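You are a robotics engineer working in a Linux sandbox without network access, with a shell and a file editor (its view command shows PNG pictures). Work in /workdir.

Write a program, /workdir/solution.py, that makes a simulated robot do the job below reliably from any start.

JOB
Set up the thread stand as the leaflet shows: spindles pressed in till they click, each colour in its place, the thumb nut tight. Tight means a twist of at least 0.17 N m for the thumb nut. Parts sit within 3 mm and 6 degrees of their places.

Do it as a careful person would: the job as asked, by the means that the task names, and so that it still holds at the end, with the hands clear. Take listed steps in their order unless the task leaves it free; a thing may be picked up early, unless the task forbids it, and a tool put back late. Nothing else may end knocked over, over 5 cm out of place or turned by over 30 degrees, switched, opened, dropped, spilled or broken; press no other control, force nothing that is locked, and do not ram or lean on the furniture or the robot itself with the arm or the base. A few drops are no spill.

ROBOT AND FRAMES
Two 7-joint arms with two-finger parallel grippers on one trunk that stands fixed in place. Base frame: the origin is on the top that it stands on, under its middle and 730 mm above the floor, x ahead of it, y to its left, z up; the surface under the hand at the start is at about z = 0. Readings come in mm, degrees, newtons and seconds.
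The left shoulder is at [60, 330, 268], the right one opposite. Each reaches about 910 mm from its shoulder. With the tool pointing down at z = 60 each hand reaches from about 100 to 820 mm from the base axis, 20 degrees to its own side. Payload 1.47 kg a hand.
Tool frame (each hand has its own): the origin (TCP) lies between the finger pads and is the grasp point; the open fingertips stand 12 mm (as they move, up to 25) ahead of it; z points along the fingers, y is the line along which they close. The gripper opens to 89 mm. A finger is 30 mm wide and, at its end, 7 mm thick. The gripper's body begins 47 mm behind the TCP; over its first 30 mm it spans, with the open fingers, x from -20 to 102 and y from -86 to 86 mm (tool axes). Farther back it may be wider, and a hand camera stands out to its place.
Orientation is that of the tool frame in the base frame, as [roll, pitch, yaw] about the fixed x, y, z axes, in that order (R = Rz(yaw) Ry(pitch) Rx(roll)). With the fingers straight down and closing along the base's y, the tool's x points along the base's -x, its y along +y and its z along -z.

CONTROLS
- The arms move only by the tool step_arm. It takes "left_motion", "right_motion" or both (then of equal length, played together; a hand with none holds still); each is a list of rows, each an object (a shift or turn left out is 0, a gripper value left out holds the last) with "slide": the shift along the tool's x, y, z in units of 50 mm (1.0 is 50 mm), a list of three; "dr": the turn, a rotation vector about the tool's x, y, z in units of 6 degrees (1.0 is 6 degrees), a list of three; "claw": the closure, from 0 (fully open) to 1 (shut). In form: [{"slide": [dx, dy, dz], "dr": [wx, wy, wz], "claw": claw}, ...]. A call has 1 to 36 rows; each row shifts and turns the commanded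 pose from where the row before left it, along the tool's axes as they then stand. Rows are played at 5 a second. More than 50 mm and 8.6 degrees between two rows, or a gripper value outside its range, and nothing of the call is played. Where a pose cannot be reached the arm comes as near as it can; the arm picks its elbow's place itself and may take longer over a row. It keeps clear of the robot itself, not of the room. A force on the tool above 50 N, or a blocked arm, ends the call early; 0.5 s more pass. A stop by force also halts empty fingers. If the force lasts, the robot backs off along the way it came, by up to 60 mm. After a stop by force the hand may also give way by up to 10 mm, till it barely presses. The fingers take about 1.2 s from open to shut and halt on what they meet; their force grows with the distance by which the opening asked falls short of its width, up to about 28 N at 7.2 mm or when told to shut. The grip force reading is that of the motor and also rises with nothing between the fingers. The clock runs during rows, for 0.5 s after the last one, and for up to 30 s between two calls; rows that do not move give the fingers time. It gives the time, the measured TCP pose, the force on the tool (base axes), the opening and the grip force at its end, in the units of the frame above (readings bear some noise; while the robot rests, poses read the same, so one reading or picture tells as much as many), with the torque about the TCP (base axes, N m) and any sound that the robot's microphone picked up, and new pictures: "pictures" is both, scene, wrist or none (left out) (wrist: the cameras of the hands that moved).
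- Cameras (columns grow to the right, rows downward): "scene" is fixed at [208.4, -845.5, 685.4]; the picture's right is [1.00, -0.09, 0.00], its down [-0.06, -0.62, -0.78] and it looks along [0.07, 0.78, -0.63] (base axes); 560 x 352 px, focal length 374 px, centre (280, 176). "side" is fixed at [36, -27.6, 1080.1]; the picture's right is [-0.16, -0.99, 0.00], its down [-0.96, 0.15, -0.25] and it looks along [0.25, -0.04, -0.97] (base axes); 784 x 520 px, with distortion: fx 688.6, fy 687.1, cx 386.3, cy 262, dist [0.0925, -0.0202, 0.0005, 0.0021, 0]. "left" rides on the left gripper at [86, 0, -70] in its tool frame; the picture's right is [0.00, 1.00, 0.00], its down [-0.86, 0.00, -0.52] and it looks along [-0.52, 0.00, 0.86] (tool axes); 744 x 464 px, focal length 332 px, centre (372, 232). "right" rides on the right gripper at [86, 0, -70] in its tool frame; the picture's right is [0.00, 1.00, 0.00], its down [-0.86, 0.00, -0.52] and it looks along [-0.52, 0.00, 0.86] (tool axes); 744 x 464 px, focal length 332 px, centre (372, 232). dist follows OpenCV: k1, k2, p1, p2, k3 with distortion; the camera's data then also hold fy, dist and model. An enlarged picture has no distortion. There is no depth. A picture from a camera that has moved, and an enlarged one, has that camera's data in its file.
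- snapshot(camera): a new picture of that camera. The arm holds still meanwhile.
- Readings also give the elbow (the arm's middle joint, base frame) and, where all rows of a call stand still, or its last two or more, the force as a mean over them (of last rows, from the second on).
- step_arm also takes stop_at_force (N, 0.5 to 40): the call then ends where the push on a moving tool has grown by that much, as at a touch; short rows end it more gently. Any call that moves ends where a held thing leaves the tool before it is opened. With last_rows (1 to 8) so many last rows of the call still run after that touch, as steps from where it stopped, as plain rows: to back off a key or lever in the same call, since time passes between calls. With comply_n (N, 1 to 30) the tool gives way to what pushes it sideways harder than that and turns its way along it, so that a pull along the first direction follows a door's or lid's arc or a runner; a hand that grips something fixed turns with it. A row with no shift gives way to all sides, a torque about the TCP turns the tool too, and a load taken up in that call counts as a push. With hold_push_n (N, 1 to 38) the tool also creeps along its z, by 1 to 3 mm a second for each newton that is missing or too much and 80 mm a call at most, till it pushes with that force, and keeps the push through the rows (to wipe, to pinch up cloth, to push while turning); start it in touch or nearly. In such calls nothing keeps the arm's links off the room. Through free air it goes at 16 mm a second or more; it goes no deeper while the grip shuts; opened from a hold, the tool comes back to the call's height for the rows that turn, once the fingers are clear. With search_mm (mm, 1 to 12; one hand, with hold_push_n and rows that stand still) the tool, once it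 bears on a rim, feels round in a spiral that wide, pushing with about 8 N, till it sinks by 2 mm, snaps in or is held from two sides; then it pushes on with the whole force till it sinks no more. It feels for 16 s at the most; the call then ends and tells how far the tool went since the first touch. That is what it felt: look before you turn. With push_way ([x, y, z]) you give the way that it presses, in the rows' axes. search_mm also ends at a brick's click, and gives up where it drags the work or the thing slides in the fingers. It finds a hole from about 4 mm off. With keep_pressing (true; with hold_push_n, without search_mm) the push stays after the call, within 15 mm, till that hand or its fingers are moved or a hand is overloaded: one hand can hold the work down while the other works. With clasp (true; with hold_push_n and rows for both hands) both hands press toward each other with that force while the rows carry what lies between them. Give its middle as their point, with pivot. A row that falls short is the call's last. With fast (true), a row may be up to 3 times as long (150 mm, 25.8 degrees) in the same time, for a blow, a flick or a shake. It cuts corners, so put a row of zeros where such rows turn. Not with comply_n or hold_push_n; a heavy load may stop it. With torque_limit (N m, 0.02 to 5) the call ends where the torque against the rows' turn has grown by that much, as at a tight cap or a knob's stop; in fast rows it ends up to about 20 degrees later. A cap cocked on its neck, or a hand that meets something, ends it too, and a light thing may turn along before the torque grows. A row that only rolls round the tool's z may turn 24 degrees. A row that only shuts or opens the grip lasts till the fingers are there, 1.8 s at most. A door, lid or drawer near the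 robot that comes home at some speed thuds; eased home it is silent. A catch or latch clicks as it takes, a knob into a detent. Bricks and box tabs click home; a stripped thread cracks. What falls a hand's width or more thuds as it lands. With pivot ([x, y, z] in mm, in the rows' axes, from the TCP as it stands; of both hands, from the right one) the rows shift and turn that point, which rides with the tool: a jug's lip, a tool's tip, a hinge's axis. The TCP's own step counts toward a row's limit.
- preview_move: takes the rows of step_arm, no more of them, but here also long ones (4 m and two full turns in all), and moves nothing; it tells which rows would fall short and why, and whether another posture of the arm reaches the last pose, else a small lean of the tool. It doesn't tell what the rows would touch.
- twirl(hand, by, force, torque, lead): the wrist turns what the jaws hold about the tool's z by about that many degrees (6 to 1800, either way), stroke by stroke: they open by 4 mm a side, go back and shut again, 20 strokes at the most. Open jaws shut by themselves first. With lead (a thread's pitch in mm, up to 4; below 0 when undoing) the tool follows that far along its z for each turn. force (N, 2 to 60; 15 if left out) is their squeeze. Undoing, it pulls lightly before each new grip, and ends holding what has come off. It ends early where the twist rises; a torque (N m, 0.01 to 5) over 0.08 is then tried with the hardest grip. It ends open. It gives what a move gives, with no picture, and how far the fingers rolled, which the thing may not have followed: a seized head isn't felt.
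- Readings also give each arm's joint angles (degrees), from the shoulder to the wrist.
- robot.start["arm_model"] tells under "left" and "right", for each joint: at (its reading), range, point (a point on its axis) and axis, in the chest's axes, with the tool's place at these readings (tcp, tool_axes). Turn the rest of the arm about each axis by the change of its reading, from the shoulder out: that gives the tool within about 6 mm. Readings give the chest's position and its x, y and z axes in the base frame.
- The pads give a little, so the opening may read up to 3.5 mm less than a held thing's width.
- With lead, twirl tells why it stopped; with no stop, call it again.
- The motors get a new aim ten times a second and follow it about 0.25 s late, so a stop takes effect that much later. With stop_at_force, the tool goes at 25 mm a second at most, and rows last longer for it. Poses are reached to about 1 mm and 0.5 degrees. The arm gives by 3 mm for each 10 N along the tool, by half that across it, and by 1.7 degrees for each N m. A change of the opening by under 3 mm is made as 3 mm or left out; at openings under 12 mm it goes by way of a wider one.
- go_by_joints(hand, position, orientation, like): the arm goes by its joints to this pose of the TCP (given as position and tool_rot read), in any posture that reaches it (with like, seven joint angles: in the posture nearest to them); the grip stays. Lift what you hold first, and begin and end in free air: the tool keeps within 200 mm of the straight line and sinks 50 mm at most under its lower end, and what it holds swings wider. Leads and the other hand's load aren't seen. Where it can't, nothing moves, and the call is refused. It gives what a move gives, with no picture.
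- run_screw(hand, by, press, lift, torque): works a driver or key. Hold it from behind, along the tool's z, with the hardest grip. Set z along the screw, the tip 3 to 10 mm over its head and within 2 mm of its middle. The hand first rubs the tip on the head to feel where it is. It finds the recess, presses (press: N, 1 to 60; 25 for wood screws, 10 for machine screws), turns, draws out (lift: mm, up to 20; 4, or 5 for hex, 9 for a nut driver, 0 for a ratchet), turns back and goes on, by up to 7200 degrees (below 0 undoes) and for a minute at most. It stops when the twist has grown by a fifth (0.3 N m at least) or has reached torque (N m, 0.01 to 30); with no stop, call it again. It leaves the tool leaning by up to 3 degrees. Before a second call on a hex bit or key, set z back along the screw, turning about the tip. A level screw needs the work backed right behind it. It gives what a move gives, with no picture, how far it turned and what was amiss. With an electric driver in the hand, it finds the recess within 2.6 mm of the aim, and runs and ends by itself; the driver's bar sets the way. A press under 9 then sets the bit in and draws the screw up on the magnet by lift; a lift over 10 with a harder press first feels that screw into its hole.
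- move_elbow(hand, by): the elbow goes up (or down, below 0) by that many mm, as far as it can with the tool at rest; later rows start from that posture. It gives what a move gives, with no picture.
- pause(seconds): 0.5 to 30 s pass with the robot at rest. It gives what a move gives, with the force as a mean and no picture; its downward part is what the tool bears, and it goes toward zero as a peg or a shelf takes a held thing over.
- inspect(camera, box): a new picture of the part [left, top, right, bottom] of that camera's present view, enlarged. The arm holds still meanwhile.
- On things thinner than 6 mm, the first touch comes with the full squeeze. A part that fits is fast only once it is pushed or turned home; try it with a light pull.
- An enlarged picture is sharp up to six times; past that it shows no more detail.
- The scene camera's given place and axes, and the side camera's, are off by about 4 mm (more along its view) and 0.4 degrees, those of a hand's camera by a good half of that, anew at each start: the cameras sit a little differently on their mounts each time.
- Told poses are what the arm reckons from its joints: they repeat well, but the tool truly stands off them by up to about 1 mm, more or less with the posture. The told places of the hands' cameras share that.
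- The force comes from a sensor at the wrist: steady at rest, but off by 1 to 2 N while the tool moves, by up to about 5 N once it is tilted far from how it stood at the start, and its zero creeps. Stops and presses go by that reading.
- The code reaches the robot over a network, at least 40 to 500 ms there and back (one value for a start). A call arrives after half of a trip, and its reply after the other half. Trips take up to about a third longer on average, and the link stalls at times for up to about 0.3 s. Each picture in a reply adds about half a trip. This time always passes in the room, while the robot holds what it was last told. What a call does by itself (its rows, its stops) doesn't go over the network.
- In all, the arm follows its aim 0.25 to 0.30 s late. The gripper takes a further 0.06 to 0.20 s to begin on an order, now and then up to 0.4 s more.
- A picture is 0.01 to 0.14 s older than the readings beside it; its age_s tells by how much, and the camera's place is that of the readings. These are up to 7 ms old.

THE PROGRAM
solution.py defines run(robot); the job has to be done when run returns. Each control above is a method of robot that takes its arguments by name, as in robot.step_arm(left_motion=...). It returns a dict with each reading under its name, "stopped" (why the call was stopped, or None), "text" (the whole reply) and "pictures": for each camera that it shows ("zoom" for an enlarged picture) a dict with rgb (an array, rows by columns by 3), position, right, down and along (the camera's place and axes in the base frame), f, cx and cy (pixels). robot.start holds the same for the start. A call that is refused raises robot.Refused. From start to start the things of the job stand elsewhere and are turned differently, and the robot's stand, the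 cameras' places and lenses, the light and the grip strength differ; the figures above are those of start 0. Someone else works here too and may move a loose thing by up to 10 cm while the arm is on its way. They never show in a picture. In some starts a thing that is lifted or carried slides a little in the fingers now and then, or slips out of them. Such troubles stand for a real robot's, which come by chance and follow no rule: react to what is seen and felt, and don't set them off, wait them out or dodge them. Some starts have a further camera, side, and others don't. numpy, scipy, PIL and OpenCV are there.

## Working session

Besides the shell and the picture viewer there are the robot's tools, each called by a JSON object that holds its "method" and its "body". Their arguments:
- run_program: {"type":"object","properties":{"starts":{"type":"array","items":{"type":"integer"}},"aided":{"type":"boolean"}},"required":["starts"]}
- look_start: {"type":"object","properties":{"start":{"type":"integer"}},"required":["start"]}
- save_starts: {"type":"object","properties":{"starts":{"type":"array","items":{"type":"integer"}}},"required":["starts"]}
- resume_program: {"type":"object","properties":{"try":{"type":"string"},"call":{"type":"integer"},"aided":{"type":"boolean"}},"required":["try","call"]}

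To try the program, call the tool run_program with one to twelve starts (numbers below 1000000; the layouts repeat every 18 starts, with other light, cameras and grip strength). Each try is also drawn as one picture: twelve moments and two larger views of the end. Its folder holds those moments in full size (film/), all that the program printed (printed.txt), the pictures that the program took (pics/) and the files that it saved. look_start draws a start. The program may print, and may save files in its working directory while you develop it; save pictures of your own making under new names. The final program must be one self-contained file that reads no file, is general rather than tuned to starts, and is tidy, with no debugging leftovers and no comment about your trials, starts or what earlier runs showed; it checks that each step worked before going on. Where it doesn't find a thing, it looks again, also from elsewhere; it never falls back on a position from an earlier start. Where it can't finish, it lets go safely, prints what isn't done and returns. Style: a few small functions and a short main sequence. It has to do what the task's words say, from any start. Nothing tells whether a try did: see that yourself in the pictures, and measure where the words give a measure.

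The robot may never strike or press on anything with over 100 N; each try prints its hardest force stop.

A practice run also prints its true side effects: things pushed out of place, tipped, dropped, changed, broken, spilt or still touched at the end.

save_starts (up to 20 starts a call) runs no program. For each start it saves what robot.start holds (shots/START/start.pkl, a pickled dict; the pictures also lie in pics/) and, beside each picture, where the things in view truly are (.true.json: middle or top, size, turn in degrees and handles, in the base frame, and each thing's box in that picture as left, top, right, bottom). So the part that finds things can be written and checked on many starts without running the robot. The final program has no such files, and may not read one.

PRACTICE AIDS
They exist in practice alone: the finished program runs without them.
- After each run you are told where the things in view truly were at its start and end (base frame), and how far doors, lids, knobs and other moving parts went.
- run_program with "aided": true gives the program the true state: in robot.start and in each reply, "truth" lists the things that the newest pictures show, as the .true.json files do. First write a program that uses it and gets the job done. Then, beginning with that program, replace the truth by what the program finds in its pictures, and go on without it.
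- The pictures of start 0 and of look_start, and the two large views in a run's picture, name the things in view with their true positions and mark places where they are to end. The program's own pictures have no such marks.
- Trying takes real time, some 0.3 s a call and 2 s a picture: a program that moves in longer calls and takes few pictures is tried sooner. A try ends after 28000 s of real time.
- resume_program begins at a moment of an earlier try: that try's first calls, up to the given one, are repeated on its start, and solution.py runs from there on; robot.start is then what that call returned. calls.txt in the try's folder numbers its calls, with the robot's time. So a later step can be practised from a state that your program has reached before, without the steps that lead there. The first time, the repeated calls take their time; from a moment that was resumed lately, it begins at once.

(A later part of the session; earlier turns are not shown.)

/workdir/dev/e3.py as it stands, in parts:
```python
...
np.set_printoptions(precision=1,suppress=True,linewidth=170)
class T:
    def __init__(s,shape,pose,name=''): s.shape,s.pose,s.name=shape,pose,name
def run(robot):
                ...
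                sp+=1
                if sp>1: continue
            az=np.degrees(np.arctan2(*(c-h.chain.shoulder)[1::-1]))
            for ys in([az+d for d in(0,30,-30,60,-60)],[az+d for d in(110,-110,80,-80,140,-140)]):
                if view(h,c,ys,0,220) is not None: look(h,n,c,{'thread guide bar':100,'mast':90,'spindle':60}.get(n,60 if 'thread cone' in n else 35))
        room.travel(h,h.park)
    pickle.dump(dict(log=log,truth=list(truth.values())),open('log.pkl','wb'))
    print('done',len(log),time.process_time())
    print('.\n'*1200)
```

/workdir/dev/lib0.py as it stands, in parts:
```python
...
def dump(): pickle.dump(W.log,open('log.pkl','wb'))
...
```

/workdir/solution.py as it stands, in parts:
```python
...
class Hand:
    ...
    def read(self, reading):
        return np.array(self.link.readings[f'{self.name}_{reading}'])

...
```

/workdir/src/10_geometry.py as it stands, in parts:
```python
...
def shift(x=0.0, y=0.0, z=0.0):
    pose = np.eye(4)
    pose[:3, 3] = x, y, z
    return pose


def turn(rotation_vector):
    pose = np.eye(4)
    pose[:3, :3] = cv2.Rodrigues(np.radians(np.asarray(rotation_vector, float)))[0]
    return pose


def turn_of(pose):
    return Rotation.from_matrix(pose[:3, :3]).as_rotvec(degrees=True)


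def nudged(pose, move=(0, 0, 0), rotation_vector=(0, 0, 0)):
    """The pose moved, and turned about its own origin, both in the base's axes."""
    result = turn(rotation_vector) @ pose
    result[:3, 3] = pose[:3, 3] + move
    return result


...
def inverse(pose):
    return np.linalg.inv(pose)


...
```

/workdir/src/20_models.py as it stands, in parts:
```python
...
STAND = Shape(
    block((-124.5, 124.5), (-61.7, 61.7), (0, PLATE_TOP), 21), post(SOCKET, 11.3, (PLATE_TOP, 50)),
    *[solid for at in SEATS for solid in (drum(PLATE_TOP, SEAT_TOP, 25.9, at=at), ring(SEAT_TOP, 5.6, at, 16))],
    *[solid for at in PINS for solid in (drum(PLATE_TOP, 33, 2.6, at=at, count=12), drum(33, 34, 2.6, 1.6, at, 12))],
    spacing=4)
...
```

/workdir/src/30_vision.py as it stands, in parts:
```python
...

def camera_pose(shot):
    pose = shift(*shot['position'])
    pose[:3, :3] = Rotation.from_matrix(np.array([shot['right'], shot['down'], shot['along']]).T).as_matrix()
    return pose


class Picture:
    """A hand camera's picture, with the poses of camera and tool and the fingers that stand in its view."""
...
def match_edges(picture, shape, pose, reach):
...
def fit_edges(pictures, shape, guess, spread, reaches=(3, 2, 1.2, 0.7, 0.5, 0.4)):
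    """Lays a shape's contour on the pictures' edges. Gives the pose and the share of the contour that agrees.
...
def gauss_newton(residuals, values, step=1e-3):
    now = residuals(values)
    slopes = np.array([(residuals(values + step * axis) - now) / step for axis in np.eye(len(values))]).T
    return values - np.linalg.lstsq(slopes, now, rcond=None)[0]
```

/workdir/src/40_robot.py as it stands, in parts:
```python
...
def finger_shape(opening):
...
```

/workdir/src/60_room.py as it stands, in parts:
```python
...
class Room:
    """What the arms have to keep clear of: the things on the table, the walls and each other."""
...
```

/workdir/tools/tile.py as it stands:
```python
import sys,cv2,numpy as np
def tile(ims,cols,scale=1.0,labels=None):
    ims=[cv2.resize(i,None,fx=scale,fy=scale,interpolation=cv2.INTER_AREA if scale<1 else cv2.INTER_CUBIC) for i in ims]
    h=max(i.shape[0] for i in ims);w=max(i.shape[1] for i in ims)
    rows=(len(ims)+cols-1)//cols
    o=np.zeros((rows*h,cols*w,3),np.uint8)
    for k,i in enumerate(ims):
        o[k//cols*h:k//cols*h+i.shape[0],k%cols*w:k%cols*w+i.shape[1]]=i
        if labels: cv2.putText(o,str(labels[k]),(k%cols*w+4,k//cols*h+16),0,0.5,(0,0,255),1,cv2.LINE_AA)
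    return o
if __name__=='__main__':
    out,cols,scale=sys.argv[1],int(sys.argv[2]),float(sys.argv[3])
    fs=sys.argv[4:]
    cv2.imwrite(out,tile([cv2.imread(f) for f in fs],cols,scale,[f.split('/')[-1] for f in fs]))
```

```bash
cd /workdir
grep -v '^\.$' runs/005_start0/printed.txt | cut -c1-150 | awk '{ if ($0 ~ /NO VIEW|SETBACK|leant/ || $(NF-1)>1.5) print }'; grep -c dj runs/005_start0/printed.txt
python3 - <<'E'
s=open('/workdir/dev/e3.py').read()
s=s.replace("    print('.\\n'*1200)\n","").replace("class T:","_f=open('log.txt','w')\ndef print(*a): _f.write(' '.join(map(str,a))+'\\n');_f.flush()\nclass T:")
open('/workdir/dev/e3.py','w').write(s)
import pickle,sys,cv2
sys.path.insert(0,'tools')
from tile import tile
L=pickle.load(open('runs/005_start0/log.pkl','rb'))['log']
cv2.imwrite('view/a.png',tile([l['rgb'][:,:,::-1] for l in L],7,0.36,[f"{i} {l['tag']}" for i,l in enumerate(L)]))
E
cat src/[1-6]*.py dev/e3.py > solution.py; df -h /workdir | tail -1; du -sh runs/005_start0
```

```text
right 27.2 [359.8 -14.3 164.8] err [ 0.2  0.  -0.1] like [ 48.   9.   0. 115.  -4.  71. -12.] dj 4.5 []
right 31.7 [ 280.9 -338.1  296.9] err [0.  0.4 0.1] like [ -23.  -49.    0.  145.   18.   91. -114.] dj 2.8 []
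left 95.7 [304.1 -82.  193.1] err [-0.1 -0.2 -0.3] like [ 59.  -9.   0. 143.  -0.  21.   0.] dj 2.8 []
left 100.1 [ 264.5 -115.9  185.5] err [ 0.3  0.  -0.4] like [ 65.   6.   0. 117.   0.  57. -94.] dj 4.7 []
left 115.2 [341.5 178.4 297.1] err [-0.   0.5 -0.3] like [ -28.  -45.   30.  139.   41.   86. -101.] dj 3.8 []
left 120.2 [394.6  49.4 138.7] err [-0.1  0.1 -0.2] like [ 40.   1.   0. 132.   0.  47.   0.] dj 6.8 []
left 129.4 [448.7 148.3 142.7] err [ 0.   0.3 -0.2] like [ 25.  -1.   0. 133.   0.  48.   0.] dj 8.7 []
left 135.9 [427.5 188.5 232.7] err [-0.  -0.2  0.7] like [ 21. -15.   0. 131.   0.  63. 106.] dj 3.8 []
left 137.1 [427.5 188.5 142.7] err [-0.1 -0.3  0.1] like [ 21.  -8.   0. 140.   0.  47. 106.] dj 4.2 []
left 155.2 [403.5 267.7 224.7] err [ 0.1 -0.5 -0.3] like [ 10. -23.   0. 140.   0.  63. 106.] dj 2.6 []
left 161.5 [336.2 246.  175.7] err [0.2 0.  0.3] like [-15. -38.  30. 155.  21.  61. -18.] dj 1.6 []
left 164.2 [336.4 246.  181. ] err [-0.4  0.3 -0.2] like [-15. -39.  30. 155.  21.  62. -18.] dj 2.2 []
left 174.1 [398.2 331.4 181.1] err [0.6 0.  0.4] like [ -7. -14.   0. 138.  12.  67.  39.] dj 2.1 []
left 175.2 [398.2 331.4 125.5] err [ 0.3 -0.2  0.1] like [ -6.  -8.   0. 143.  13.  57.  37.] dj 2.1 []
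done 40 8.338253324
47
/dev/vda        252G  1.6G   80G   2% /
64M	runs/005_start0awk: cmd. line:1: (FILENAME=- FNR=49) fatal: attempt to access field -1
```

View /workdir/view/a.png

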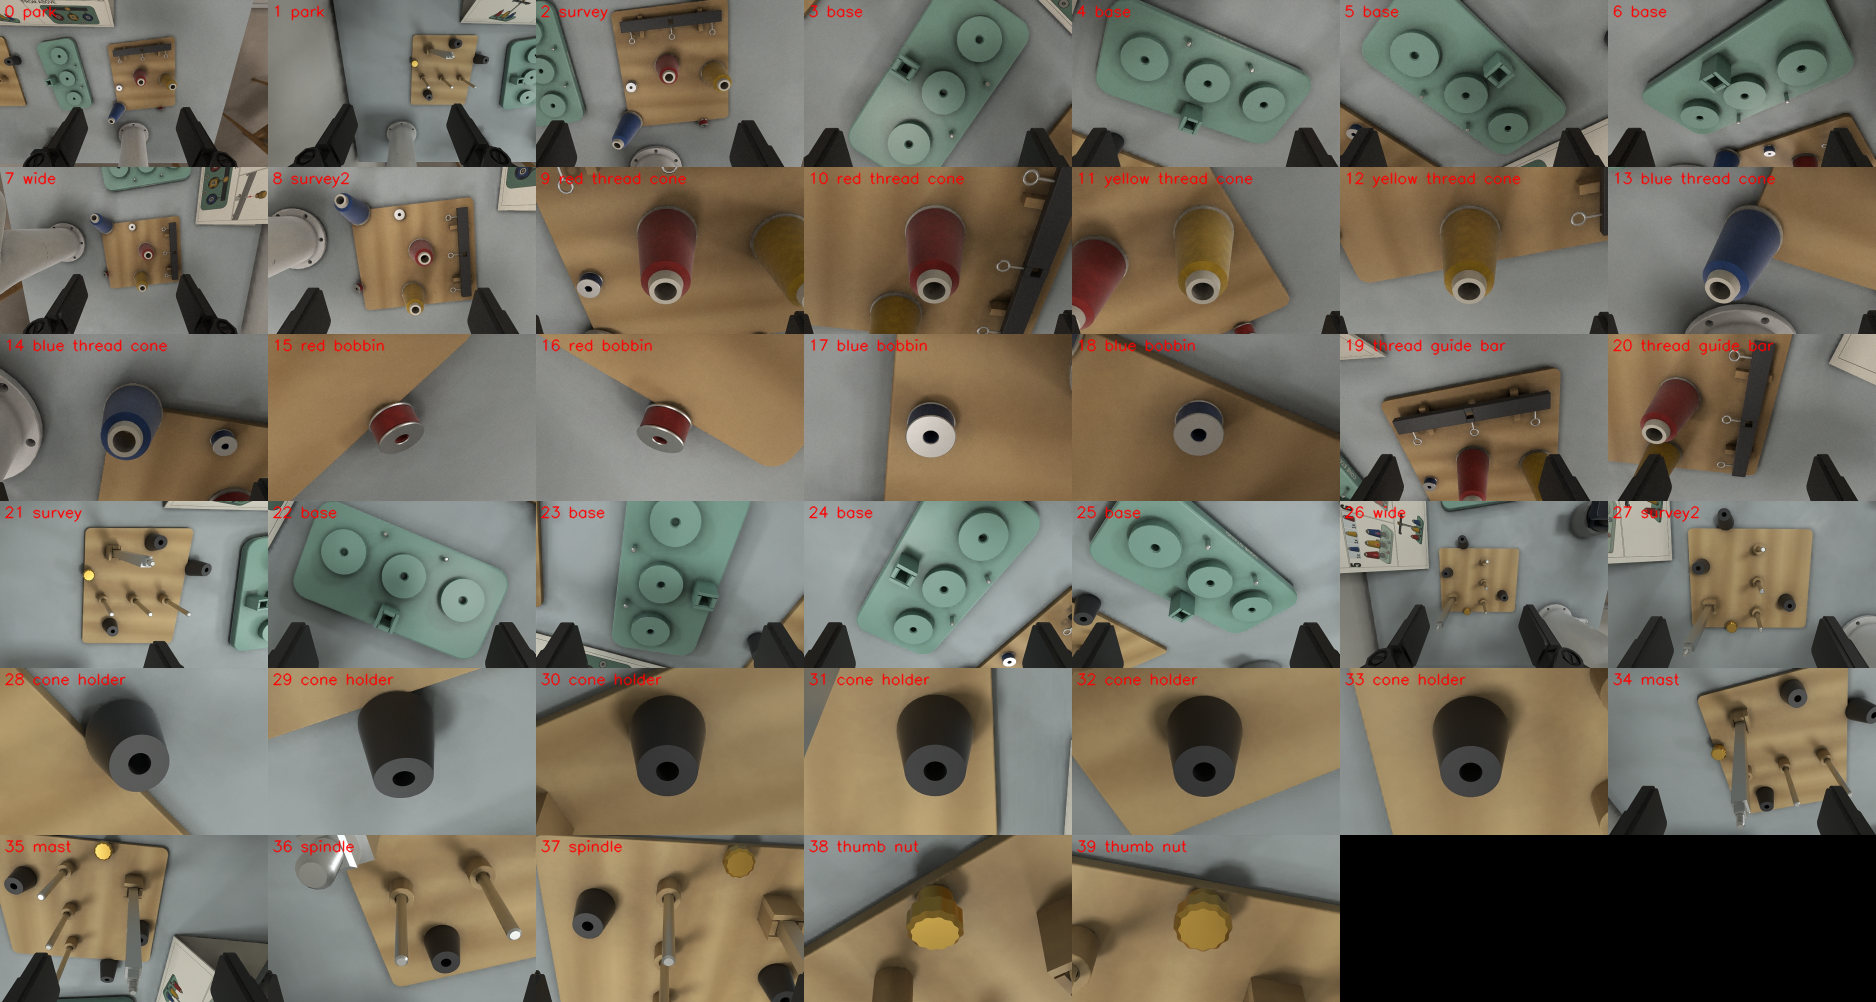

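{"method": "run_program", "body": {"starts": [22,25,26,28,30,31,33,34,35,21], "aided": true}}

```text
start 22: the program ran to its end; ended at 169 s after 128 calls; force stops 0; side effects: none; picture: runs/006_start22/film.png
truly, at the start (base frame, mm): thread stand base middle [196.0, 25.0, 25.0], turned -117.0 degrees; red thread cone middle [260.0, -260.0, 47.0], turned -90.0 degrees; cone holder middle [395.0, 267.0, 25.0], turned 144.0 degrees; yellow thread cone middle [155.0, -367.0, 45.0], turned -2.0 degrees; cone holder middle [309.0, 332.0, 25.0], turned 167.0 degrees; blue thread cone middle [166.0, -168.0, 47.0], turned -30.0 degrees; red bobbin middle [219.0, -336.0, 14.0], turned -91.0 degrees; blue bobbin middle [266.0, -337.0, 14.0], turned 14.0 degrees; mast middle [348.0, 346.0, 107.0], turned -87.0 degrees; thread guide bar middle [360.0, -260.0, 25.0], turned -90.0 degrees; spindle middle [253.0, 356.0, 58.0], turned -87.0 degrees; spindle middle [256.0, 291.0, 58.0], turned -87.0 degrees; spindle middle [259.0, 226.0, 58.0], turned -87.0 degrees; thumb nut middle [312.0, 212.0, 19.0], turned 9.0 degrees; parts board middle [275.0, -260.0, 10.0], turned -90.0 degrees; parts board middle [271.0, 291.0, 21.0], turned -87.0 degrees
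truly, at the end (base frame, mm): thread stand base middle [196.0, 25.0, 25.0], turned -117.0 degrees; cone holder middle [161.0, 356.0, 25.0], turned 23.0 degrees; red thread cone middle [260.0, -260.0, 47.0], turned -90.0 degrees; cone holder middle [395.0, 267.0, 25.0], turned 144.0 degrees; yellow thread cone middle [155.0, -367.0, 45.0], turned -2.0 degrees; cone holder middle [309.0, 332.0, 25.0], turned 167.0 degrees; blue thread cone middle [166.0, -168.0, 47.0], turned -30.0 degrees; red bobbin middle [219.0, -336.0, 14.0], turned -91.0 degrees; blue bobbin middle [266.0, -337.0, 14.0], turned 14.0 degrees; mast middle [348.0, 346.0, 107.0], turned -87.0 degrees; thread guide bar middle [360.0, -260.0, 25.0], turned -90.0 degrees; spindle middle [253.0, 356.0, 58.0], turned -87.0 degrees; spindle middle [256.0, 291.0, 58.0], turned -87.0 degrees; spindle middle [259.0, 226.0, 58.0], turned -87.0 degrees; thumb nut middle [312.0, 212.0, 19.0], turned 9.0 degrees; parts board middle [271.0, 291.0, 21.0], turned -87.0 degrees

start 25: the program ran to its end; ended at 173 s after 123 calls; force stops 0; side effects: none; picture: runs/006_start25/film.png
truly, at the start (base frame, mm): thread stand base middle [234.0, -90.0, 25.0], turned 134.0 degrees; cone holder middle [135.0, 131.0, 22.0], turned 122.0 degrees; red thread cone middle [271.0, -366.0, 47.0], turned -93.0 degrees; cone holder middle [174.0, 232.0, 25.0], turned -12.0 degrees; yellow thread cone middle [147.0, -276.0, 44.0], turned -172.0 degrees; cone holder middle [308.0, 101.0, 25.0], turned -18.0 degrees; blue thread cone middle [228.0, -283.0, 47.0], turned -173.0 degrees; red bobbin middle [212.0, -350.0, 14.0], turned -95.0 degrees; blue bobbin middle [154.0, -347.0, 10.0],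 turned 80.0 degrees; mast middle [345.0, 252.0, 107.0], turned -86.0 degrees; thread guide bar middle [370.0, -371.0, 25.0], turned -93.0 degrees; spindle middle [249.0, 261.0, 58.0], turned -86.0 degrees; spindle middle [254.0, 196.0, 58.0], turned -86.0 degrees; spindle middle [258.0, 131.0, 58.0], turned -86.0 degrees; thumb nut middle [203.0, 286.0, 19.0], turned 21.0 degrees; parts board middle [269.0, 197.0, 21.0], turned -86.0 degrees
truly, at the end (base frame, mm): thread stand base middle [234.0, -90.0, 25.0], turned 134.0 degrees; cone holder middle [135.0, 131.0, 22.0], turned 122.0 degrees; red thread cone middle [271.0, -366.0, 47.0], turned -93.0 degrees; cone holder middle [174.0, 232.0, 25.0], turned -12.0 degrees; yellow thread cone middle [147.0, -276.0, 44.0], turned -172.0 degrees; cone holder middle [308.0, 101.0, 25.0], turned -18.0 degrees; blue thread cone middle [228.0, -283.0, 47.0], turned -173.0 degrees; red bobbin middle [212.0, -350.0, 14.0], turned -95.0 degrees; blue bobbin middle [154.0, -347.0, 10.0], turned 80.0 degrees; mast middle [345.0, 252.0, 107.0], turned -86.0 degrees; thread guide bar middle [370.0, -371.0, 25.0], turned -93.0 degrees; spindle middle [249.0, 261.0, 58.0], turned -86.0 degrees; spindle middle [254.0, 196.0, 58.0], turned -86.0 degrees; spindle middle [258.0, 131.0, 58.0], turned -86.0 degrees; thumb nut middle [203.0, 286.0, 19.0], turned 21.0 degrees; parts board middle [286.0, -367.0, 10.0], turned -93.0 degrees

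start 26: the program ran to its end; ended at 176 s after 126 calls; force stops 0; side effects: none; picture: runs/006_start26/film.png
truly, at the start (base frame, mm): thread stand base middle [311.0, 24.0, 25.0], turned 3.0 degrees; cone holder middle [351.0, 375.0, 25.0], turned -7.0 degrees; red thread cone middle [311.0, -258.0, 47.0], turned -165.0 degrees; cone holder middle [267.0, 220.0, 25.0], turned 53.0 degrees; yellow thread cone middle [290.0, -359.0, 47.0], turned -60.0 degrees; cone holder middle [368.0, 171.0, 21.0], turned 91.0 degrees; blue thread cone middle [355.0, -183.0, 47.0], turned -76.0 degrees; red bobbin middle [222.0, -357.0, 14.0], turned -113.0 degrees; blue bobbin middle [246.0, -185.0, 14.0], turned 146.0 degrees; mast middle [405.0, 340.0, 107.0], turned -90.0 degrees; thread guide bar middle [425.0, -272.0, 25.0], turned -89.0 degrees; spindle middle [310.0, 355.0, 58.0], turned -90.0 degrees; spindle middle [310.0, 290.0, 58.0], turned -90.0 degrees; spindle middle [310.0, 225.0, 58.0], turned -90.0 degrees; thumb nut middle [366.0, 232.0, 19.0], turned 8.0 degrees; leaflet middle [580.0, 15.0, 133.0], turned -90.0 degrees
truly, at the end (base frame, mm): thread stand base middle [311.0, 24.0, 25.0], turned 3.0 degrees; cone holder middle [351.0, 375.0, 25.0], turned -7.0 degrees; red thread cone middle [311.0, -258.0, 47.0], turned -165.0 degrees; cone holder middle [267.0, 220.0, 25.0], turned 53.0 degrees; yellow thread cone middle [290.0, -359.0, 47.0], turned -60.0 degrees; cone holder middle [368.0, 171.0, 21.0], turned 91.0 degrees; blue thread cone middle [355.0, -183.0, 47.0], turned -76.0 degrees; red bobbin middle [222.0, -357.0, 14.0], turned -113.0 degrees; blue bobbin middle [246.0, -185.0, 14.0], turned 146.0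 degrees; mast middle [405.0, 340.0, 107.0], turned -90.0 degrees; thread guide bar middle [425.0, -272.0, 25.0], turned -89.0 degrees; spindle middle [310.0, 355.0, 58.0], turned -90.0 degrees; spindle middle [310.0, 290.0, 58.0], turned -90.0 degrees; spindle middle [310.0, 225.0, 58.0], turned -90.0 degrees; thumb nut middle [366.0, 232.0, 19.0], turned 8.0 degrees; parts board middle [325.0, 290.0, 21.0], turned -90.0 degrees

start 28: the program ran to its end; ended at 221 s after 128 calls; force stops 0; side effects: none; picture: runs/006_start28/film.png
truly, at the start (base frame, mm): thread stand base middle [371.0, -85.0, 25.0], turned -160.0 degrees; cone holder middle [234.0, 127.0, 22.0], turned -104.0 degrees; red thread cone middle [275.0, -251.0, 47.0], turned -178.0 degrees; cone holder middle [454.0, 181.0, 25.0], turned -57.0 degrees; yellow thread cone middle [375.0, -357.0, 47.0], turned 96.0 degrees; cone holder middle [507.0, 283.0, 22.0], turned 90.0 degrees; blue thread cone middle [254.0, -431.0, 47.0], turned -90.0 degrees; red bobbin middle [244.0, -346.0, 14.0], turned 36.0 degrees; blue bobbin middle [313.0, -352.0, 14.0], turned 39.0 degrees; mast middle [450.0, 258.0, 107.0], turned -91.0 degrees; thread guide bar middle [443.0, -371.0, 25.0], turned -95.0 degrees; spindle middle [355.0, 274.0, 58.0], turned -91.0 degrees; spindle middle [354.0, 209.0, 58.0], turned -91.0 degrees; spindle middle [353.0, 144.0, 58.0], turned -91.0 degrees; thumb nut middle [438.0, 107.0, 19.0], turned 129.0 degrees; parts board middle [369.0, 209.0, 21.0], turned -91.0 degrees
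truly, at the end (base frame, mm): thread stand base middle [371.0, -85.0, 25.0], turned -160.0 degrees; cone holder middle [234.0, 127.0, 22.0], turned -104.0 degrees; red thread cone middle [275.0, -251.0, 47.0], turned -178.0 degrees; cone holder middle [454.0, 181.0, 25.0], turned -57.0 degrees; yellow thread cone middle [375.0, -357.0, 47.0], turned 96.0 degrees; cone holder middle [507.0, 283.0, 22.0], turned 90.0 degrees; blue thread cone middle [254.0, -431.0, 47.0], turned -90.0 degrees; red bobbin middle [244.0, -346.0, 14.0], turned 36.0 degrees; blue bobbin middle [313.0, -352.0, 14.0], turned 39.0 degrees; mast middle [450.0, 258.0, 107.0], turned -91.0 degrees; thread guide bar middle [443.0, -371.0, 25.0], turned -95.0 degrees; spindle middle [355.0, 274.0, 58.0], turned -91.0 degrees; spindle middle [354.0, 209.0, 58.0], turned -91.0 degrees; spindle middle [353.0, 144.0, 58.0], turned -91.0 degrees; thumb nut middle [438.0, 107.0, 19.0], turned 129.0 degrees; parts board middle [358.0, -364.0, 10.0], turned -95.0 degrees

start 30: the program ran to its end; ended at 219 s after 122 calls; force stops 0; side effects: none; picture: runs/006_start30/film.png
truly, at the start (base frame, mm): thread stand base middle [266.0, -128.0, 25.0], turned -156.0 degrees; cone holder middle [471.0, 93.0, 22.0], turned -143.0 degrees; red thread cone middle [259.0, -334.0, 47.0], turned -73.0 degrees; cone holder middle [373.0, 65.0, 25.0], turned 44.0 degrees; yellow thread cone middle [362.0, -503.0, 47.0], turned -96.0 degrees; cone holder middle [362.0, 175.0, 25.0], turned -100.0 degrees; blue thread cone middle [361.0, -333.0, 47.0], turned -80.0 degrees; red bobbin middle [285.0, -497.0, 14.0], turned -59.0 degrees; blue bobbin middle [256.0, -449.0, 14.0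], turned 153.0 degrees; mast middle [376.0, 226.0, 107.0], turned -72.0 degrees; thread guide bar middle [442.0, -425.0, 25.0], turned -86.0 degrees; spindle middle [281.0, 211.0, 58.0], turned -72.0 degrees; spindle middle [301.0, 149.0, 58.0], turned -72.0 degrees; spindle middle [321.0, 88.0, 58.0], turned -72.0 degrees; thumb nut middle [513.0, 174.0, 11.0], turned -171.0 degrees; parts board middle [315.0, 154.0, 21.0], turned -72.0 degrees
truly, at the end (base frame, mm): thread stand base middle [266.0, -128.0, 25.0], turned -156.0 degrees; cone holder middle [471.0, 93.0, 22.0], turned -143.0 degrees; red thread cone middle [259.0, -334.0, 47.0], turned -73.0 degrees; cone holder middle [373.0, 65.0, 25.0], turned 44.0 degrees; yellow thread cone middle [362.0, -503.0, 47.0], turned -96.0 degrees; cone holder middle [362.0, 175.0, 25.0], turned -100.0 degrees; blue thread cone middle [361.0, -333.0, 47.0], turned -80.0 degrees; red bobbin middle [285.0, -497.0, 14.0], turned -59.0 degrees; blue bobbin middle [256.0, -449.0, 14.0], turned 153.0 degrees; mast middle [376.0, 226.0, 107.0], turned -72.0 degrees; thread guide bar middle [442.0, -425.0, 25.0], turned -86.0 degrees; spindle middle [281.0, 211.0, 58.0], turned -72.0 degrees; spindle middle [301.0, 149.0, 58.0], turned -72.0 degrees; spindle middle [321.0, 88.0, 58.0], turned -72.0 degrees; thumb nut middle [513.0, 174.0, 11.0], turned -171.0 degrees; parts board middle [358.0, -431.0, 10.0], turned -86.0 degrees

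start 31: the program ran to its end; ended at 161 s after 121 calls; force stops 0; side effects: none; picture: runs/006_start31/film.png
truly, at the start (base frame, mm): thread stand base middle [313.0, 26.0, 25.0], turned 176.0 degrees; cone holder middle [194.0, 313.0, 25.0], turned 133.0 degrees; red thread cone middle [280.0, -188.0, 47.0], turned -113.0 degrees; cone holder middle [241.0, 210.0, 25.0], turned 72.0 degrees; yellow thread cone middle [251.0, -290.0, 47.0], turned -71.0 degrees; cone holder middle [393.0, 226.0, 25.0], turned 22.0 degrees; blue thread cone middle [205.0, -213.0, 47.0], turned -13.0 degrees; red bobbin middle [341.0, -151.0, 14.0], turned 74.0 degrees; blue bobbin middle [213.0, -359.0, 14.0], turned 129.0 degrees; mast middle [359.0, 368.0, 107.0], turned -84.0 degrees; thread guide bar middle [410.0, -260.0, 25.0], turned -90.0 degrees; spindle middle [263.0, 373.0, 58.0], turned -84.0 degrees; spindle middle [269.0, 309.0, 58.0], turned -84.0 degrees; spindle middle [276.0, 244.0, 58.0], turned -84.0 degrees; thumb nut middle [394.0, 144.0, 11.0], turned -160.0 degrees; leaflet middle [567.0, 83.0, 133.0], turned -93.0 degrees
truly, at the end (base frame, mm): thread stand base middle [313.0, 26.0, 25.0], turned 176.0 degrees; cone holder middle [194.0, 313.0, 25.0], turned 133.0 degrees; red thread cone middle [280.0, -188.0, 47.0], turned -113.0 degrees; cone holder middle [241.0, 210.0, 25.0], turned 72.0 degrees; yellow thread cone middle [251.0, -290.0, 47.0], turned -71.0 degrees; cone holder middle [393.0, 226.0, 25.0], turned 22.0 degrees; blue thread cone middle [205.0, -213.0, 47.0], turned -13.0 degrees; red bobbin middle [341.0, -151.0, 14.0], turned 74.0 degrees; blue bobbin middle [213.0, -359.0, 14.0], turned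 129.0 degrees; mast middle [359.0, 368.0, 107.0], turned -84.0 degrees; thread guide bar middle [410.0, -260.0, 25.0], turned -90.0 degrees; spindle middle [263.0, 373.0, 58.0], turned -84.0 degrees; spindle middle [269.0, 309.0, 58.0], turned -84.0 degrees; spindle middle [276.0, 244.0, 58.0], turned -84.0 degrees; thumb nut middle [394.0, 144.0, 11.0], turned -160.0 degrees; parts board middle [284.0, 310.0, 21.0], turned -84.0 degrees

start 33: the program ran to its end; ended at 210 s after 123 calls; force stops 0; side effects: none; picture: runs/006_start33/film.png
truly, at the start (base frame, mm): thread stand base middle [282.0, 14.0, 25.0], turned 179.0 degrees; cone holder middle [271.0, 236.0, 25.0], turned -30.0 degrees; red thread cone middle [337.0, -128.0, 47.0], turned 176.0 degrees; cone holder middle [462.0, 423.0, 22.0], turned -165.0 degrees; yellow thread cone middle [188.0, -303.0, 44.0], turned -6.0 degrees; cone holder middle [185.0, 411.0, 21.0], turned -124.0 degrees; blue thread cone middle [250.0, -124.0, 47.0], turned -145.0 degrees; red bobbin middle [464.0, -186.0, 6.0], turned 11.0 degrees; blue bobbin middle [346.0, -259.0, 14.0], turned -86.0 degrees; mast middle [405.0, 390.0, 107.0], turned -90.0 degrees; thread guide bar middle [410.0, -210.0, 25.0], turned -90.0 degrees; spindle middle [310.0, 405.0, 58.0], turned -90.0 degrees; spindle middle [310.0, 340.0, 58.0], turned -90.0 degrees; spindle middle [310.0, 275.0, 58.0], turned -90.0 degrees; thumb nut middle [441.0, 258.0, 19.0], turned 108.0 degrees; leaflet middle [580.0, 65.0, 133.0], turned -90.0 degrees
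truly, at the end (base frame, mm): thread stand base middle [282.0, 14.0, 25.0], turned 179.0 degrees; cone holder middle [271.0, 236.0, 25.0], turned -30.0 degrees; red thread cone middle [337.0, -128.0, 47.0], turned 176.0 degrees; cone holder middle [462.0, 423.0, 22.0], turned -165.0 degrees; yellow thread cone middle [188.0, -303.0, 44.0], turned -6.0 degrees; cone holder middle [185.0, 411.0, 21.0], turned -124.0 degrees; blue thread cone middle [250.0, -124.0, 47.0], turned -145.0 degrees; red bobbin middle [464.0, -186.0, 6.0], turned 11.0 degrees; blue bobbin middle [346.0, -259.0, 14.0], turned -86.0 degrees; mast middle [405.0, 390.0, 107.0], turned -90.0 degrees; thread guide bar middle [410.0, -210.0, 25.0], turned -90.0 degrees; spindle middle [310.0, 405.0, 58.0], turned -90.0 degrees; spindle middle [310.0, 340.0, 58.0], turned -90.0 degrees; spindle middle [310.0, 275.0, 58.0], turned -90.0 degrees; thumb nut middle [441.0, 258.0, 19.0], turned 108.0 degrees; parts board middle [325.0, 340.0, 21.0], turned -90.0 degrees

start 34: the program ran to its end; ended at 178 s after 124 calls; force stops 0; side effects: none; picture: runs/006_start34/film.png
truly, at the start (base frame, mm): thread stand base middle [267.0, 6.0, 25.0], turned 27.0 degrees; cone holder middle [399.0, 237.0, 25.0], turned 177.0 degrees; red thread cone middle [350.0, -276.0, 47.0], turned -98.0 degrees; cone holder middle [235.0, 240.0, 21.0], turned -163.0 degrees; yellow thread cone middle [373.0, -360.0, 47.0], turned -94.0 degrees; cone holder middle [468.0, 170.0, 21.0], turned 26.0 degrees; blue thread cone middle [346.0, -181.0, 47.0], turned -52.0 degrees; red bobbin middle [288.0, -341.0, 14.0], turned -14.0 degrees; blue bobbin middle [232.0, -223.0, 10.0],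 turned 87.0 degrees; mast middle [455.0, 340.0, 107.0], turned -90.0 degrees; thread guide bar middle [449.0, -290.0, 25.0], turned -98.0 degrees; spindle middle [360.0, 355.0, 58.0], turned -90.0 degrees; spindle middle [360.0, 290.0, 58.0], turned -90.0 degrees; spindle middle [360.0, 225.0, 58.0], turned -90.0 degrees; thumb nut middle [424.0, 382.0, 19.0], turned -91.0 degrees; parts board middle [375.0, 290.0, 21.0], turned -90.0 degrees
truly, at the end (base frame, mm): thread stand base middle [267.0, 6.0, 25.0], turned 27.0 degrees; cone holder middle [399.0, 237.0, 25.0], turned 177.0 degrees; red thread cone middle [350.0, -276.0, 47.0], turned -98.0 degrees; cone holder middle [235.0, 240.0, 21.0], turned -163.0 degrees; yellow thread cone middle [373.0, -360.0, 47.0], turned -94.0 degrees; cone holder middle [468.0, 170.0, 21.0], turned 26.0 degrees; blue thread cone middle [346.0, -181.0, 47.0], turned -52.0 degrees; red bobbin middle [288.0, -341.0, 14.0], turned -14.0 degrees; blue bobbin middle [232.0, -223.0, 10.0], turned 87.0 degrees; mast middle [455.0, 340.0, 107.0], turned -90.0 degrees; thread guide bar middle [449.0, -290.0, 25.0], turned -98.0 degrees; spindle middle [360.0, 355.0, 58.0], turned -90.0 degrees; spindle middle [360.0, 290.0, 58.0], turned -90.0 degrees; spindle middle [360.0, 225.0, 58.0], turned -90.0 degrees; thumb nut middle [424.0, 382.0, 19.0], turned -91.0 degrees; parts board middle [375.0, 290.0, 21.0], turned -90.0 degrees

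start 35: the program ran to its end; ended at 190 s after 129 calls; force stops 0; side effects: none; picture: runs/006_start35/film.png
truly, at the start (base frame, mm): thread stand base middle [199.0, -28.0, 25.0], turned -173.0 degrees; cone holder middle [196.0, 125.0, 17.0], turned 19.0 degrees; red thread cone middle [252.0, -348.0, 47.0], turned -85.0 degrees; cone holder middle [293.0, 252.0, 25.0], turned -112.0 degrees; yellow thread cone middle [186.0, -384.0, 47.0], turned 2.0 degrees; cone holder middle [336.0, 148.0, 25.0], turned -136.0 degrees; blue thread cone middle [245.0, -270.0, 47.0], turned -85.0 degrees; red bobbin middle [151.0, -260.0, 14.0], turned -161.0 degrees; blue bobbin middle [298.0, -283.0, 14.0], turned 174.0 degrees; mast middle [351.0, 299.0, 107.0], turned -91.0 degrees; thread guide bar middle [351.0, -340.0, 25.0], turned -85.0 degrees; spindle middle [256.0, 316.0, 58.0], turned -91.0 degrees; spindle middle [255.0, 251.0, 58.0], turned -91.0 degrees; spindle middle [254.0, 186.0, 58.0], turned -91.0 degrees; thumb nut middle [151.0, 332.0, 19.0], turned -48.0 degrees; parts board middle [266.0, -347.0, 10.0], turned -85.0 degrees
truly, at the end (base frame, mm): thread stand base middle [199.0, -28.0, 25.0], turned -173.0 degrees; cone holder middle [196.0, 125.0, 17.0], turned 19.0 degrees; red thread cone middle [252.0, -348.0, 47.0], turned -85.0 degrees; cone holder middle [293.0, 252.0, 25.0], turned -112.0 degrees; yellow thread cone middle [186.0, -384.0, 47.0], turned 2.0 degrees; cone holder middle [336.0, 148.0, 25.0], turned -136.0 degrees; blue thread cone middle [245.0, -270.0, 47.0], turned -85.0 degrees; red bobbin middle [151.0, -260.0, 14.0], turned -161.0 degrees; blue bobbin middle [298.0, -283.0, 14.0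], turned 174.0 degrees; mast middle [351.0, 299.0, 107.0], turned -91.0 degrees; thread guide bar middle [351.0, -340.0, 25.0], turned -85.0 degrees; spindle middle [256.0, 316.0, 58.0], turned -91.0 degrees; spindle middle [255.0, 251.0, 58.0], turned -91.0 degrees; spindle middle [254.0, 186.0, 58.0], turned -91.0 degrees; thumb nut middle [151.0, 332.0, 19.0], turned -48.0 degrees; parts board middle [266.0, -347.0, 10.0], turned -85.0 degrees

start 21: the program ran to its end; ended at 177 s after 130 calls; force stops 0; side effects: none; picture: runs/006_start21/film.png
truly, at the start (base frame, mm): thread stand base middle [326.0, -93.0, 25.0], turned 39.0 degrees; cone holder middle [436.0, 259.0, 25.0], turned -66.0 degrees; red thread cone middle [290.0, -381.0, 47.0], turned -103.0 degrees; cone holder middle [183.0, 256.0, 21.0], turned -166.0 degrees; yellow thread cone middle [273.0, -457.0, 47.0], turned -103.0 degrees; cone holder middle [345.0, 167.0, 25.0], turned -5.0 degrees; blue thread cone middle [308.0, -305.0, 47.0], turned -103.0 degrees; red bobbin middle [205.0, -449.0, 14.0], turned 11.0 degrees; blue bobbin middle [191.0, -284.0, 10.0], turned 71.0 degrees; mast middle [402.0, 214.0, 107.0], turned -93.0 degrees; thread guide bar middle [387.0, -403.0, 25.0], turned -103.0 degrees; spindle middle [308.0, 234.0, 58.0], turned -93.0 degrees; spindle middle [304.0, 169.0, 58.0], turned -93.0 degrees; spindle middle [301.0, 104.0, 58.0], turned -93.0 degrees; thumb nut middle [441.0, 165.0, 19.0], turned 45.0 degrees; parts board middle [319.0, 168.0, 21.0], turned -93.0 degrees
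truly, at the end (base frame, mm): thread stand base middle [326.0, -93.0, 25.0], turned 39.0 degrees; cone holder middle [436.0, 259.0, 25.0], turned -66.0 degrees; red thread cone middle [290.0, -381.0, 47.0], turned -103.0 degrees; cone holder middle [183.0, 256.0, 21.0], turned -166.0 degrees; yellow thread cone middle [273.0, -457.0, 47.0], turned -103.0 degrees; cone holder middle [345.0, 167.0, 25.0], turned -5.0 degrees; blue thread cone middle [308.0, -305.0, 47.0], turned -103.0 degrees; red bobbin middle [205.0, -449.0, 14.0], turned 11.0 degrees; blue bobbin middle [191.0, -284.0, 10.0], turned 71.0 degrees; mast middle [402.0, 214.0, 107.0], turned -93.0 degrees; thread guide bar middle [387.0, -403.0, 25.0], turned -103.0 degrees; spindle middle [308.0, 234.0, 58.0], turned -93.0 degrees; spindle middle [304.0, 169.0, 58.0], turned -93.0 degrees; spindle middle [301.0, 104.0, 58.0], turned -93.0 degrees; thumb nut middle [441.0, 165.0, 19.0], turned 45.0 degrees; parts board middle [305.0, -384.0, 10.0], turned -103.0 degrees
```

```bash
cd /workdir; grep -H -E "NO VIEW|SETBACK|leant" runs/006*/log.txt | cut -c1-200; python3 - <<'E'
import pickle,sys,cv2,glob
sys.path.insert(0,'tools')
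from tile import tile
ims=[];lab=[]
for f in sorted(glob.glob('runs/006*/log.pkl')):
    L=pickle.load(open(f,'rb'))['log']
    for l in L:
        if l['tag']=='survey': ims.append(l['rgb'][:,:,::-1]);lab.append(f[14:16])
cv2.imwrite('view/a.png',tile(ims,5,0.52,lab))
E
```

```text
runs/006_start28/log.txt:NO VIEW [507. 283.  22.]
runs/006_start30/log.txt:NO VIEW [513. 174.  11.]
```

View /workdir/view/a.png

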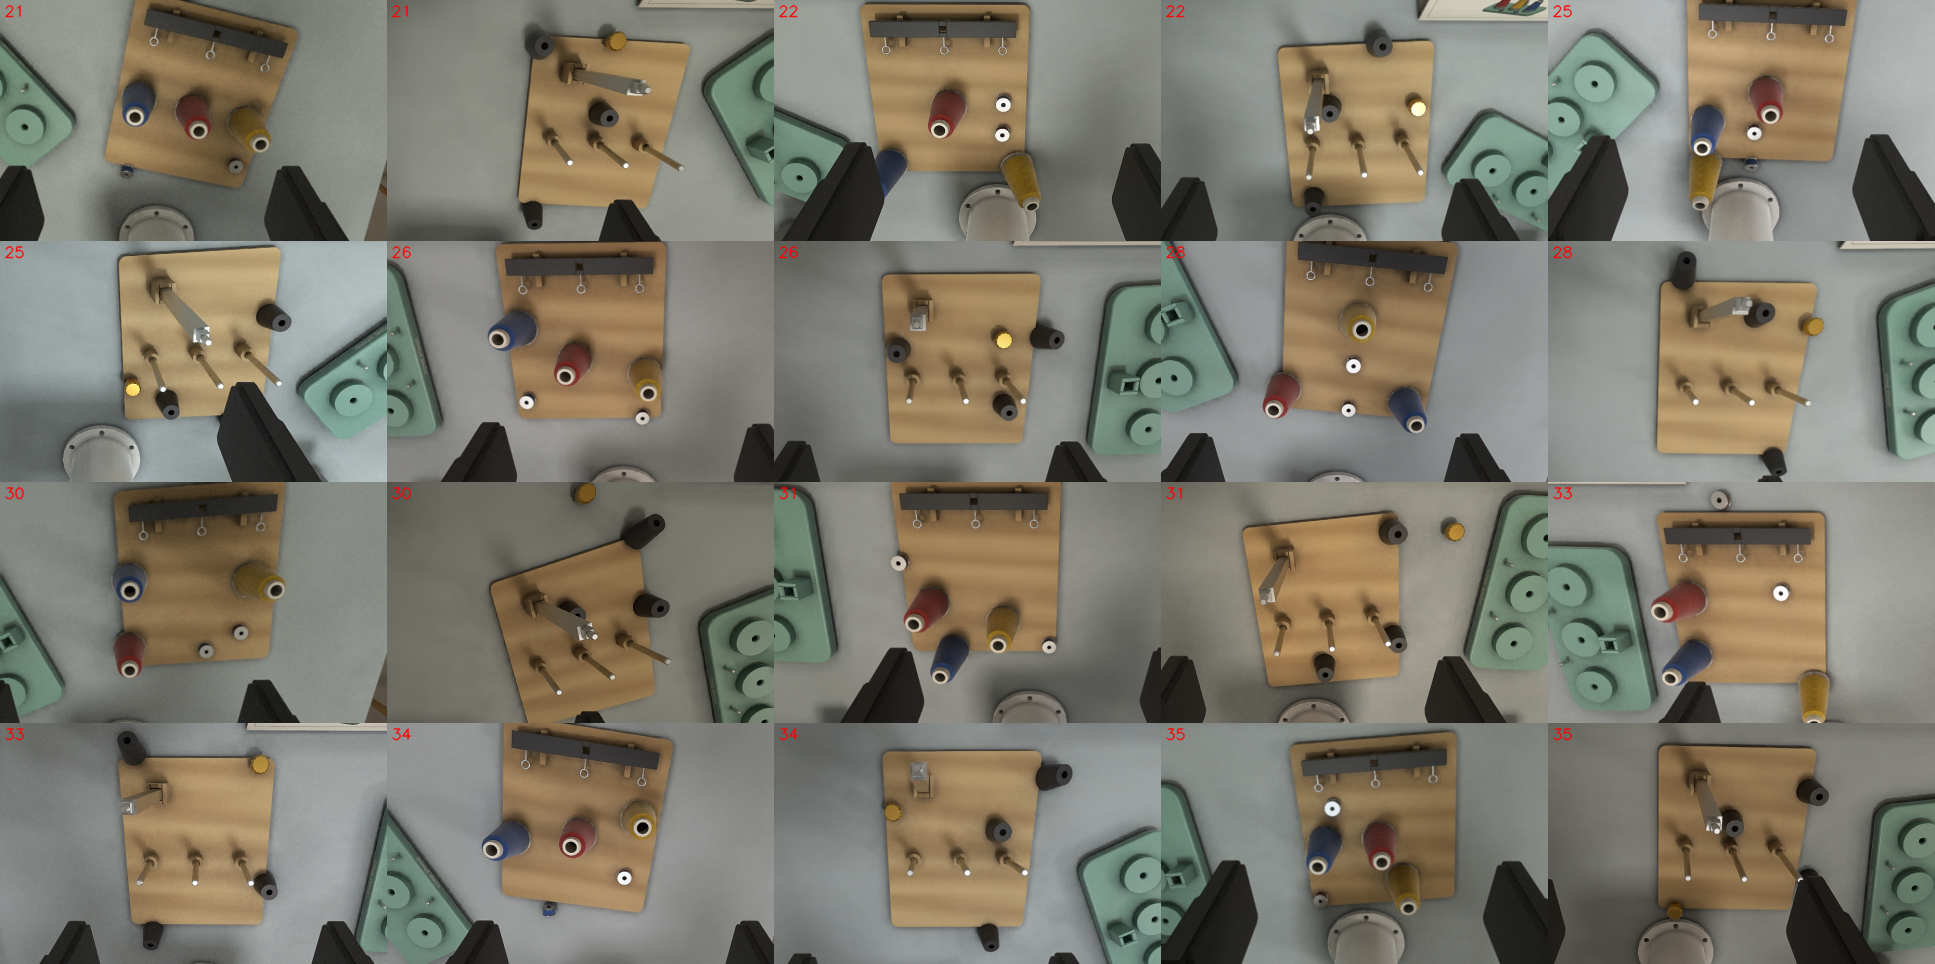

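```bash
cd /workdir
cat >> src/30_vision.py <<'E'


def fit_mount(pictures, shape, guess):
    """From pictures of one shape taken from several sides: the camera's offset on its mount, and the shape's pose."""
    spread = np.array([3, 3, 3, 0.3, 0.3, 0.3, 5, 5, 0.5, 0.1, 0.1, 3])

    def poses_at(values):
        move, rotation, *nudge = (values * spread).reshape(4, 3)
        return shift(*move) @ turn(rotation), nudged(guess, *nudge)

    def residuals(values):
        offset, pose = poses_at(values)
        misses = [m.weights * m.misses(p, pose, p.camera @ offset) for p, m in zip(pictures, matches)]
        return np.concatenate(misses + [10 * values])

    matches = [match_edges(p, shape, fit_edges([p], shape, guess, [6, 6, 4, 0.4, 0.4, 2], WIDE)[0], 0.5) for p in pictures]
    values = np.zeros(12)
    for _ in range(3):
        values = gauss_newton(residuals, values)
    return poses_at(values)
E
sed -i 's/^def camera_pose(shot):/WIDE = (9, 6, 4, 2.5, 1.5, 0.9, 0.5)\n\n\ndef camera_pose(shot):/' src/30_vision.py
cat > tools/data.py <<'E'
import pickle,sys,time,glob,os
os.environ['OMP_NUM_THREADS']='1';os.environ['OPENBLAS_NUM_THREADS']='1'
exec(open('/workdir/tools/cal.py').read())
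for f in sorted(glob.glob('/workdir/src/[1-6]*.py')): exec(compile(open(f).read(),f,'exec'))
RUNS=sorted(glob.glob('/workdir/runs/00[56]*/log.pkl'))
def load(f):
    d=pickle.load(open(f,'rb'));P=[]
    for l in d['log']:
        p=Picture(l,l['camera'],l['tool'],finger_shape(round(l['opening'])));p.tag=l['tag'];p.hand=l['hand'];P.append(p)
    return P,d['truth']
def sid(f): return f.split('start')[1].split('/')[0]
E
cat > /tmp/v1.py <<'E'
exec(open('/workdir/tools/data.py').read())
out={}
for f in RUNS:
    P,T=load(f);b=[t for t in T if t['name']=='thread stand base'][0]
    g=shift(*b['centre'][:2])@turn(Z*b['yaw'])
    for h in('left','right'):
        ps=[p for p in P if p.tag=='base' and p.hand==h];t=time.time()
        M,pose=fit_mount(ps,STAND,g);t=time.time()-t
        for p in ps:p.camera=p.camera@M
        r=[fit_edges([p],STAND,pose,[3,3,3,.1,.1,1]) for p in ps]
        print(sid(f),h[0],M[:3,3],turn_of(M),'pose',(pose-g)[:3,3],turn_of(pose@inverse(g))[2].round(2),'maxdev',np.abs([(a-pose)[:3,3] for a,_ in r]).max(0),np.round([s for _,s in r],2),round(t,1))
        out[sid(f),h]=M,pose
pickle.dump(out,open('/workdir/dev/mounts.pkl','wb'))
E
python3 /tmp/v1.py
```

```text
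0 l [ 0.78 -0.71  0.05] [-0.34  0.09  0.11] pose [-0.03  0.39 -0.23] -0.43 maxdev [0.29 0.38 0.91] [0.72 0.7  0.62 0.52] 0.5
0 r [ 2.15 -5.51 -1.55] [-0.14  0.09 -0.16] pose [-0.25 -0.22  0.21] 0.0 maxdev [0.25 0.21 0.82] [0.73 0.57 0.61 0.47] 0.5
21 l [-0.31  0.63 -0.06] [-0.39 -0.07  0.01] pose [ 0.24 -0.41  0.39] -0.6 maxdev [0.44 0.35 0.55] [0.71 0.63 0.66 0.47] 0.4
21 r [ 1.86 -3.45 -2.29] [-0.12  0.14 -0.06] pose [ 0.83 -0.8   0.21] -0.4 maxdev [0.31 0.48 1.29] [0.77 0.51 0.57 0.47] 0.5
22 l [ 1.27 -3.87  1.52] [ 0.06  0.1  -0.03] pose [-0.45 -0.06 -0.61] -0.15 maxdev [0.18 0.14 0.92] [0.63 0.61 0.55 0.48] 0.4
22 r [ 0.14 -3.21 -1.18] [-0.06 -0.11 -0.06] pose [ 0.42 -0.56  0.  ] 0.03 maxdev [1.33 0.75 0.54] [0.84 0.54 0.58 0.58] 0.5
25 l [-0.45 -1.05 -0.52] [-0.01 -0.07 -0.02] pose [0.31 0.24 0.09] -0.23 maxdev [0.39 0.37 1.06] [0.76 0.69 0.54 0.66] 0.5
25 r [ 0.69 -3.14 -3.9 ] [-0.12  0.04 -0.01] pose [0.03 0.1  0.34] 0.25 maxdev [0.49 0.43 0.82] [0.71 0.65 0.62 0.54] 0.5
26 l [-0.78 -0.33  3.18] [-0.21 -0.06  0.06] pose [ 0.47  0.48 -0.35] 0.03 maxdev [0.47 0.18 1.04] [0.68 0.7  0.63 0.56] 0.5
26 r [-0.61 -1.46 -0.42] [ 0.01  0.07 -0.01] pose [-0.23  1.09  0.48] -0.32 maxdev [0.68 0.54 1.18] [0.65 0.63 0.63 0.59] 0.5
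28 l [ 1.42  0.14 -1.98] [-0.15 -0.02  0.16] pose [ 0.83 -0.01 -0.11] 0.11 maxdev [1.5  1.46 3.34] [0.62 0.66 0.45 0.43] 0.4
28 r [ 2.64 -3.15  0.29] [-0.12  0.18 -0.04] pose [ 0.52 -0.17 -0.11] 0.01 maxdev [0.28 0.71 1.43] [0.82 0.62 0.65 0.58] 0.5
30 l [ 1.77 -1.81 -0.08] [-0.09  0.03 -0.04] pose [-0.11 -0.41  0.29] -0.07 maxdev [0.61 0.42 0.8 ] [0.72 0.67 0.64 0.58] 0.4
30 r [ 0.24 -2.96 -0.18] [-0.02 -0.03 -0.06] pose [ 0.28  0.45 -0.07] 0.21 maxdev [0.47 0.45 1.18] [0.77 0.57 0.62 0.52] 0.5
31 l [ 1.17 -0.05 -0.33] [-0.27 -0.03  0.1 ] pose [0.05 0.3  0.1 ] 0.19 maxdev [0.28 0.3  0.86] [0.69 0.67 0.63 0.58] 0.4
31 r [-0.91 -1.29 -3.22] [-0.13  0.07  0.  ] pose [-0.38  0.17  0.14] 0.74 maxdev [0.15 0.23 1.09] [0.68 0.66 0.66 0.61] 0.4
33 l [-1.49  0.09 -2.32] [-0.11  0.02  0.2 ] pose [-0.35  0.84  0.14] -0.26 maxdev [0.4  0.24 1.22] [0.72 0.69 0.68 0.55] 0.4
33 r [-0.11 -1.32  3.05] [-0.18  0.14 -0.02] pose [-0.44  0.65  0.6 ] 0.01 maxdev [0.63 0.55 1.72] [0.63 0.6  0.63 0.52] 0.4
34 l [ 0.48 -0.68  1.47] [-0.28 -0.04  0.07] pose [-0.33  0.49  0.22] -0.19 maxdev [0.13 0.22 0.53] [0.69 0.67 0.58 0.48] 0.4
34 r [ 0.61  0.28 -0.2 ] [-0.06  0.04 -0.08] pose [-0.11  0.24  0.29] -0.27 maxdev [0.37 0.29 1.04] [0.76 0.54 0.61 0.55] 0.5
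35 l [ 1.27 -0.59 -1.78] [-0.08  0.12  0.14] pose [-0.14  0.05 -0.  ] -0.28 maxdev [0.45 0.21 0.59] [0.72 0.69 0.63 0.49] 0.4
35 r [-0.76 -0.93 -1.43] [-0.33  0.02  0.03] pose [ 0.11  0.91 -0.1 ] -0.19 maxdev [0.12 0.28 0.84] [0.63 0.59 0.59 0.47] 0.4
```

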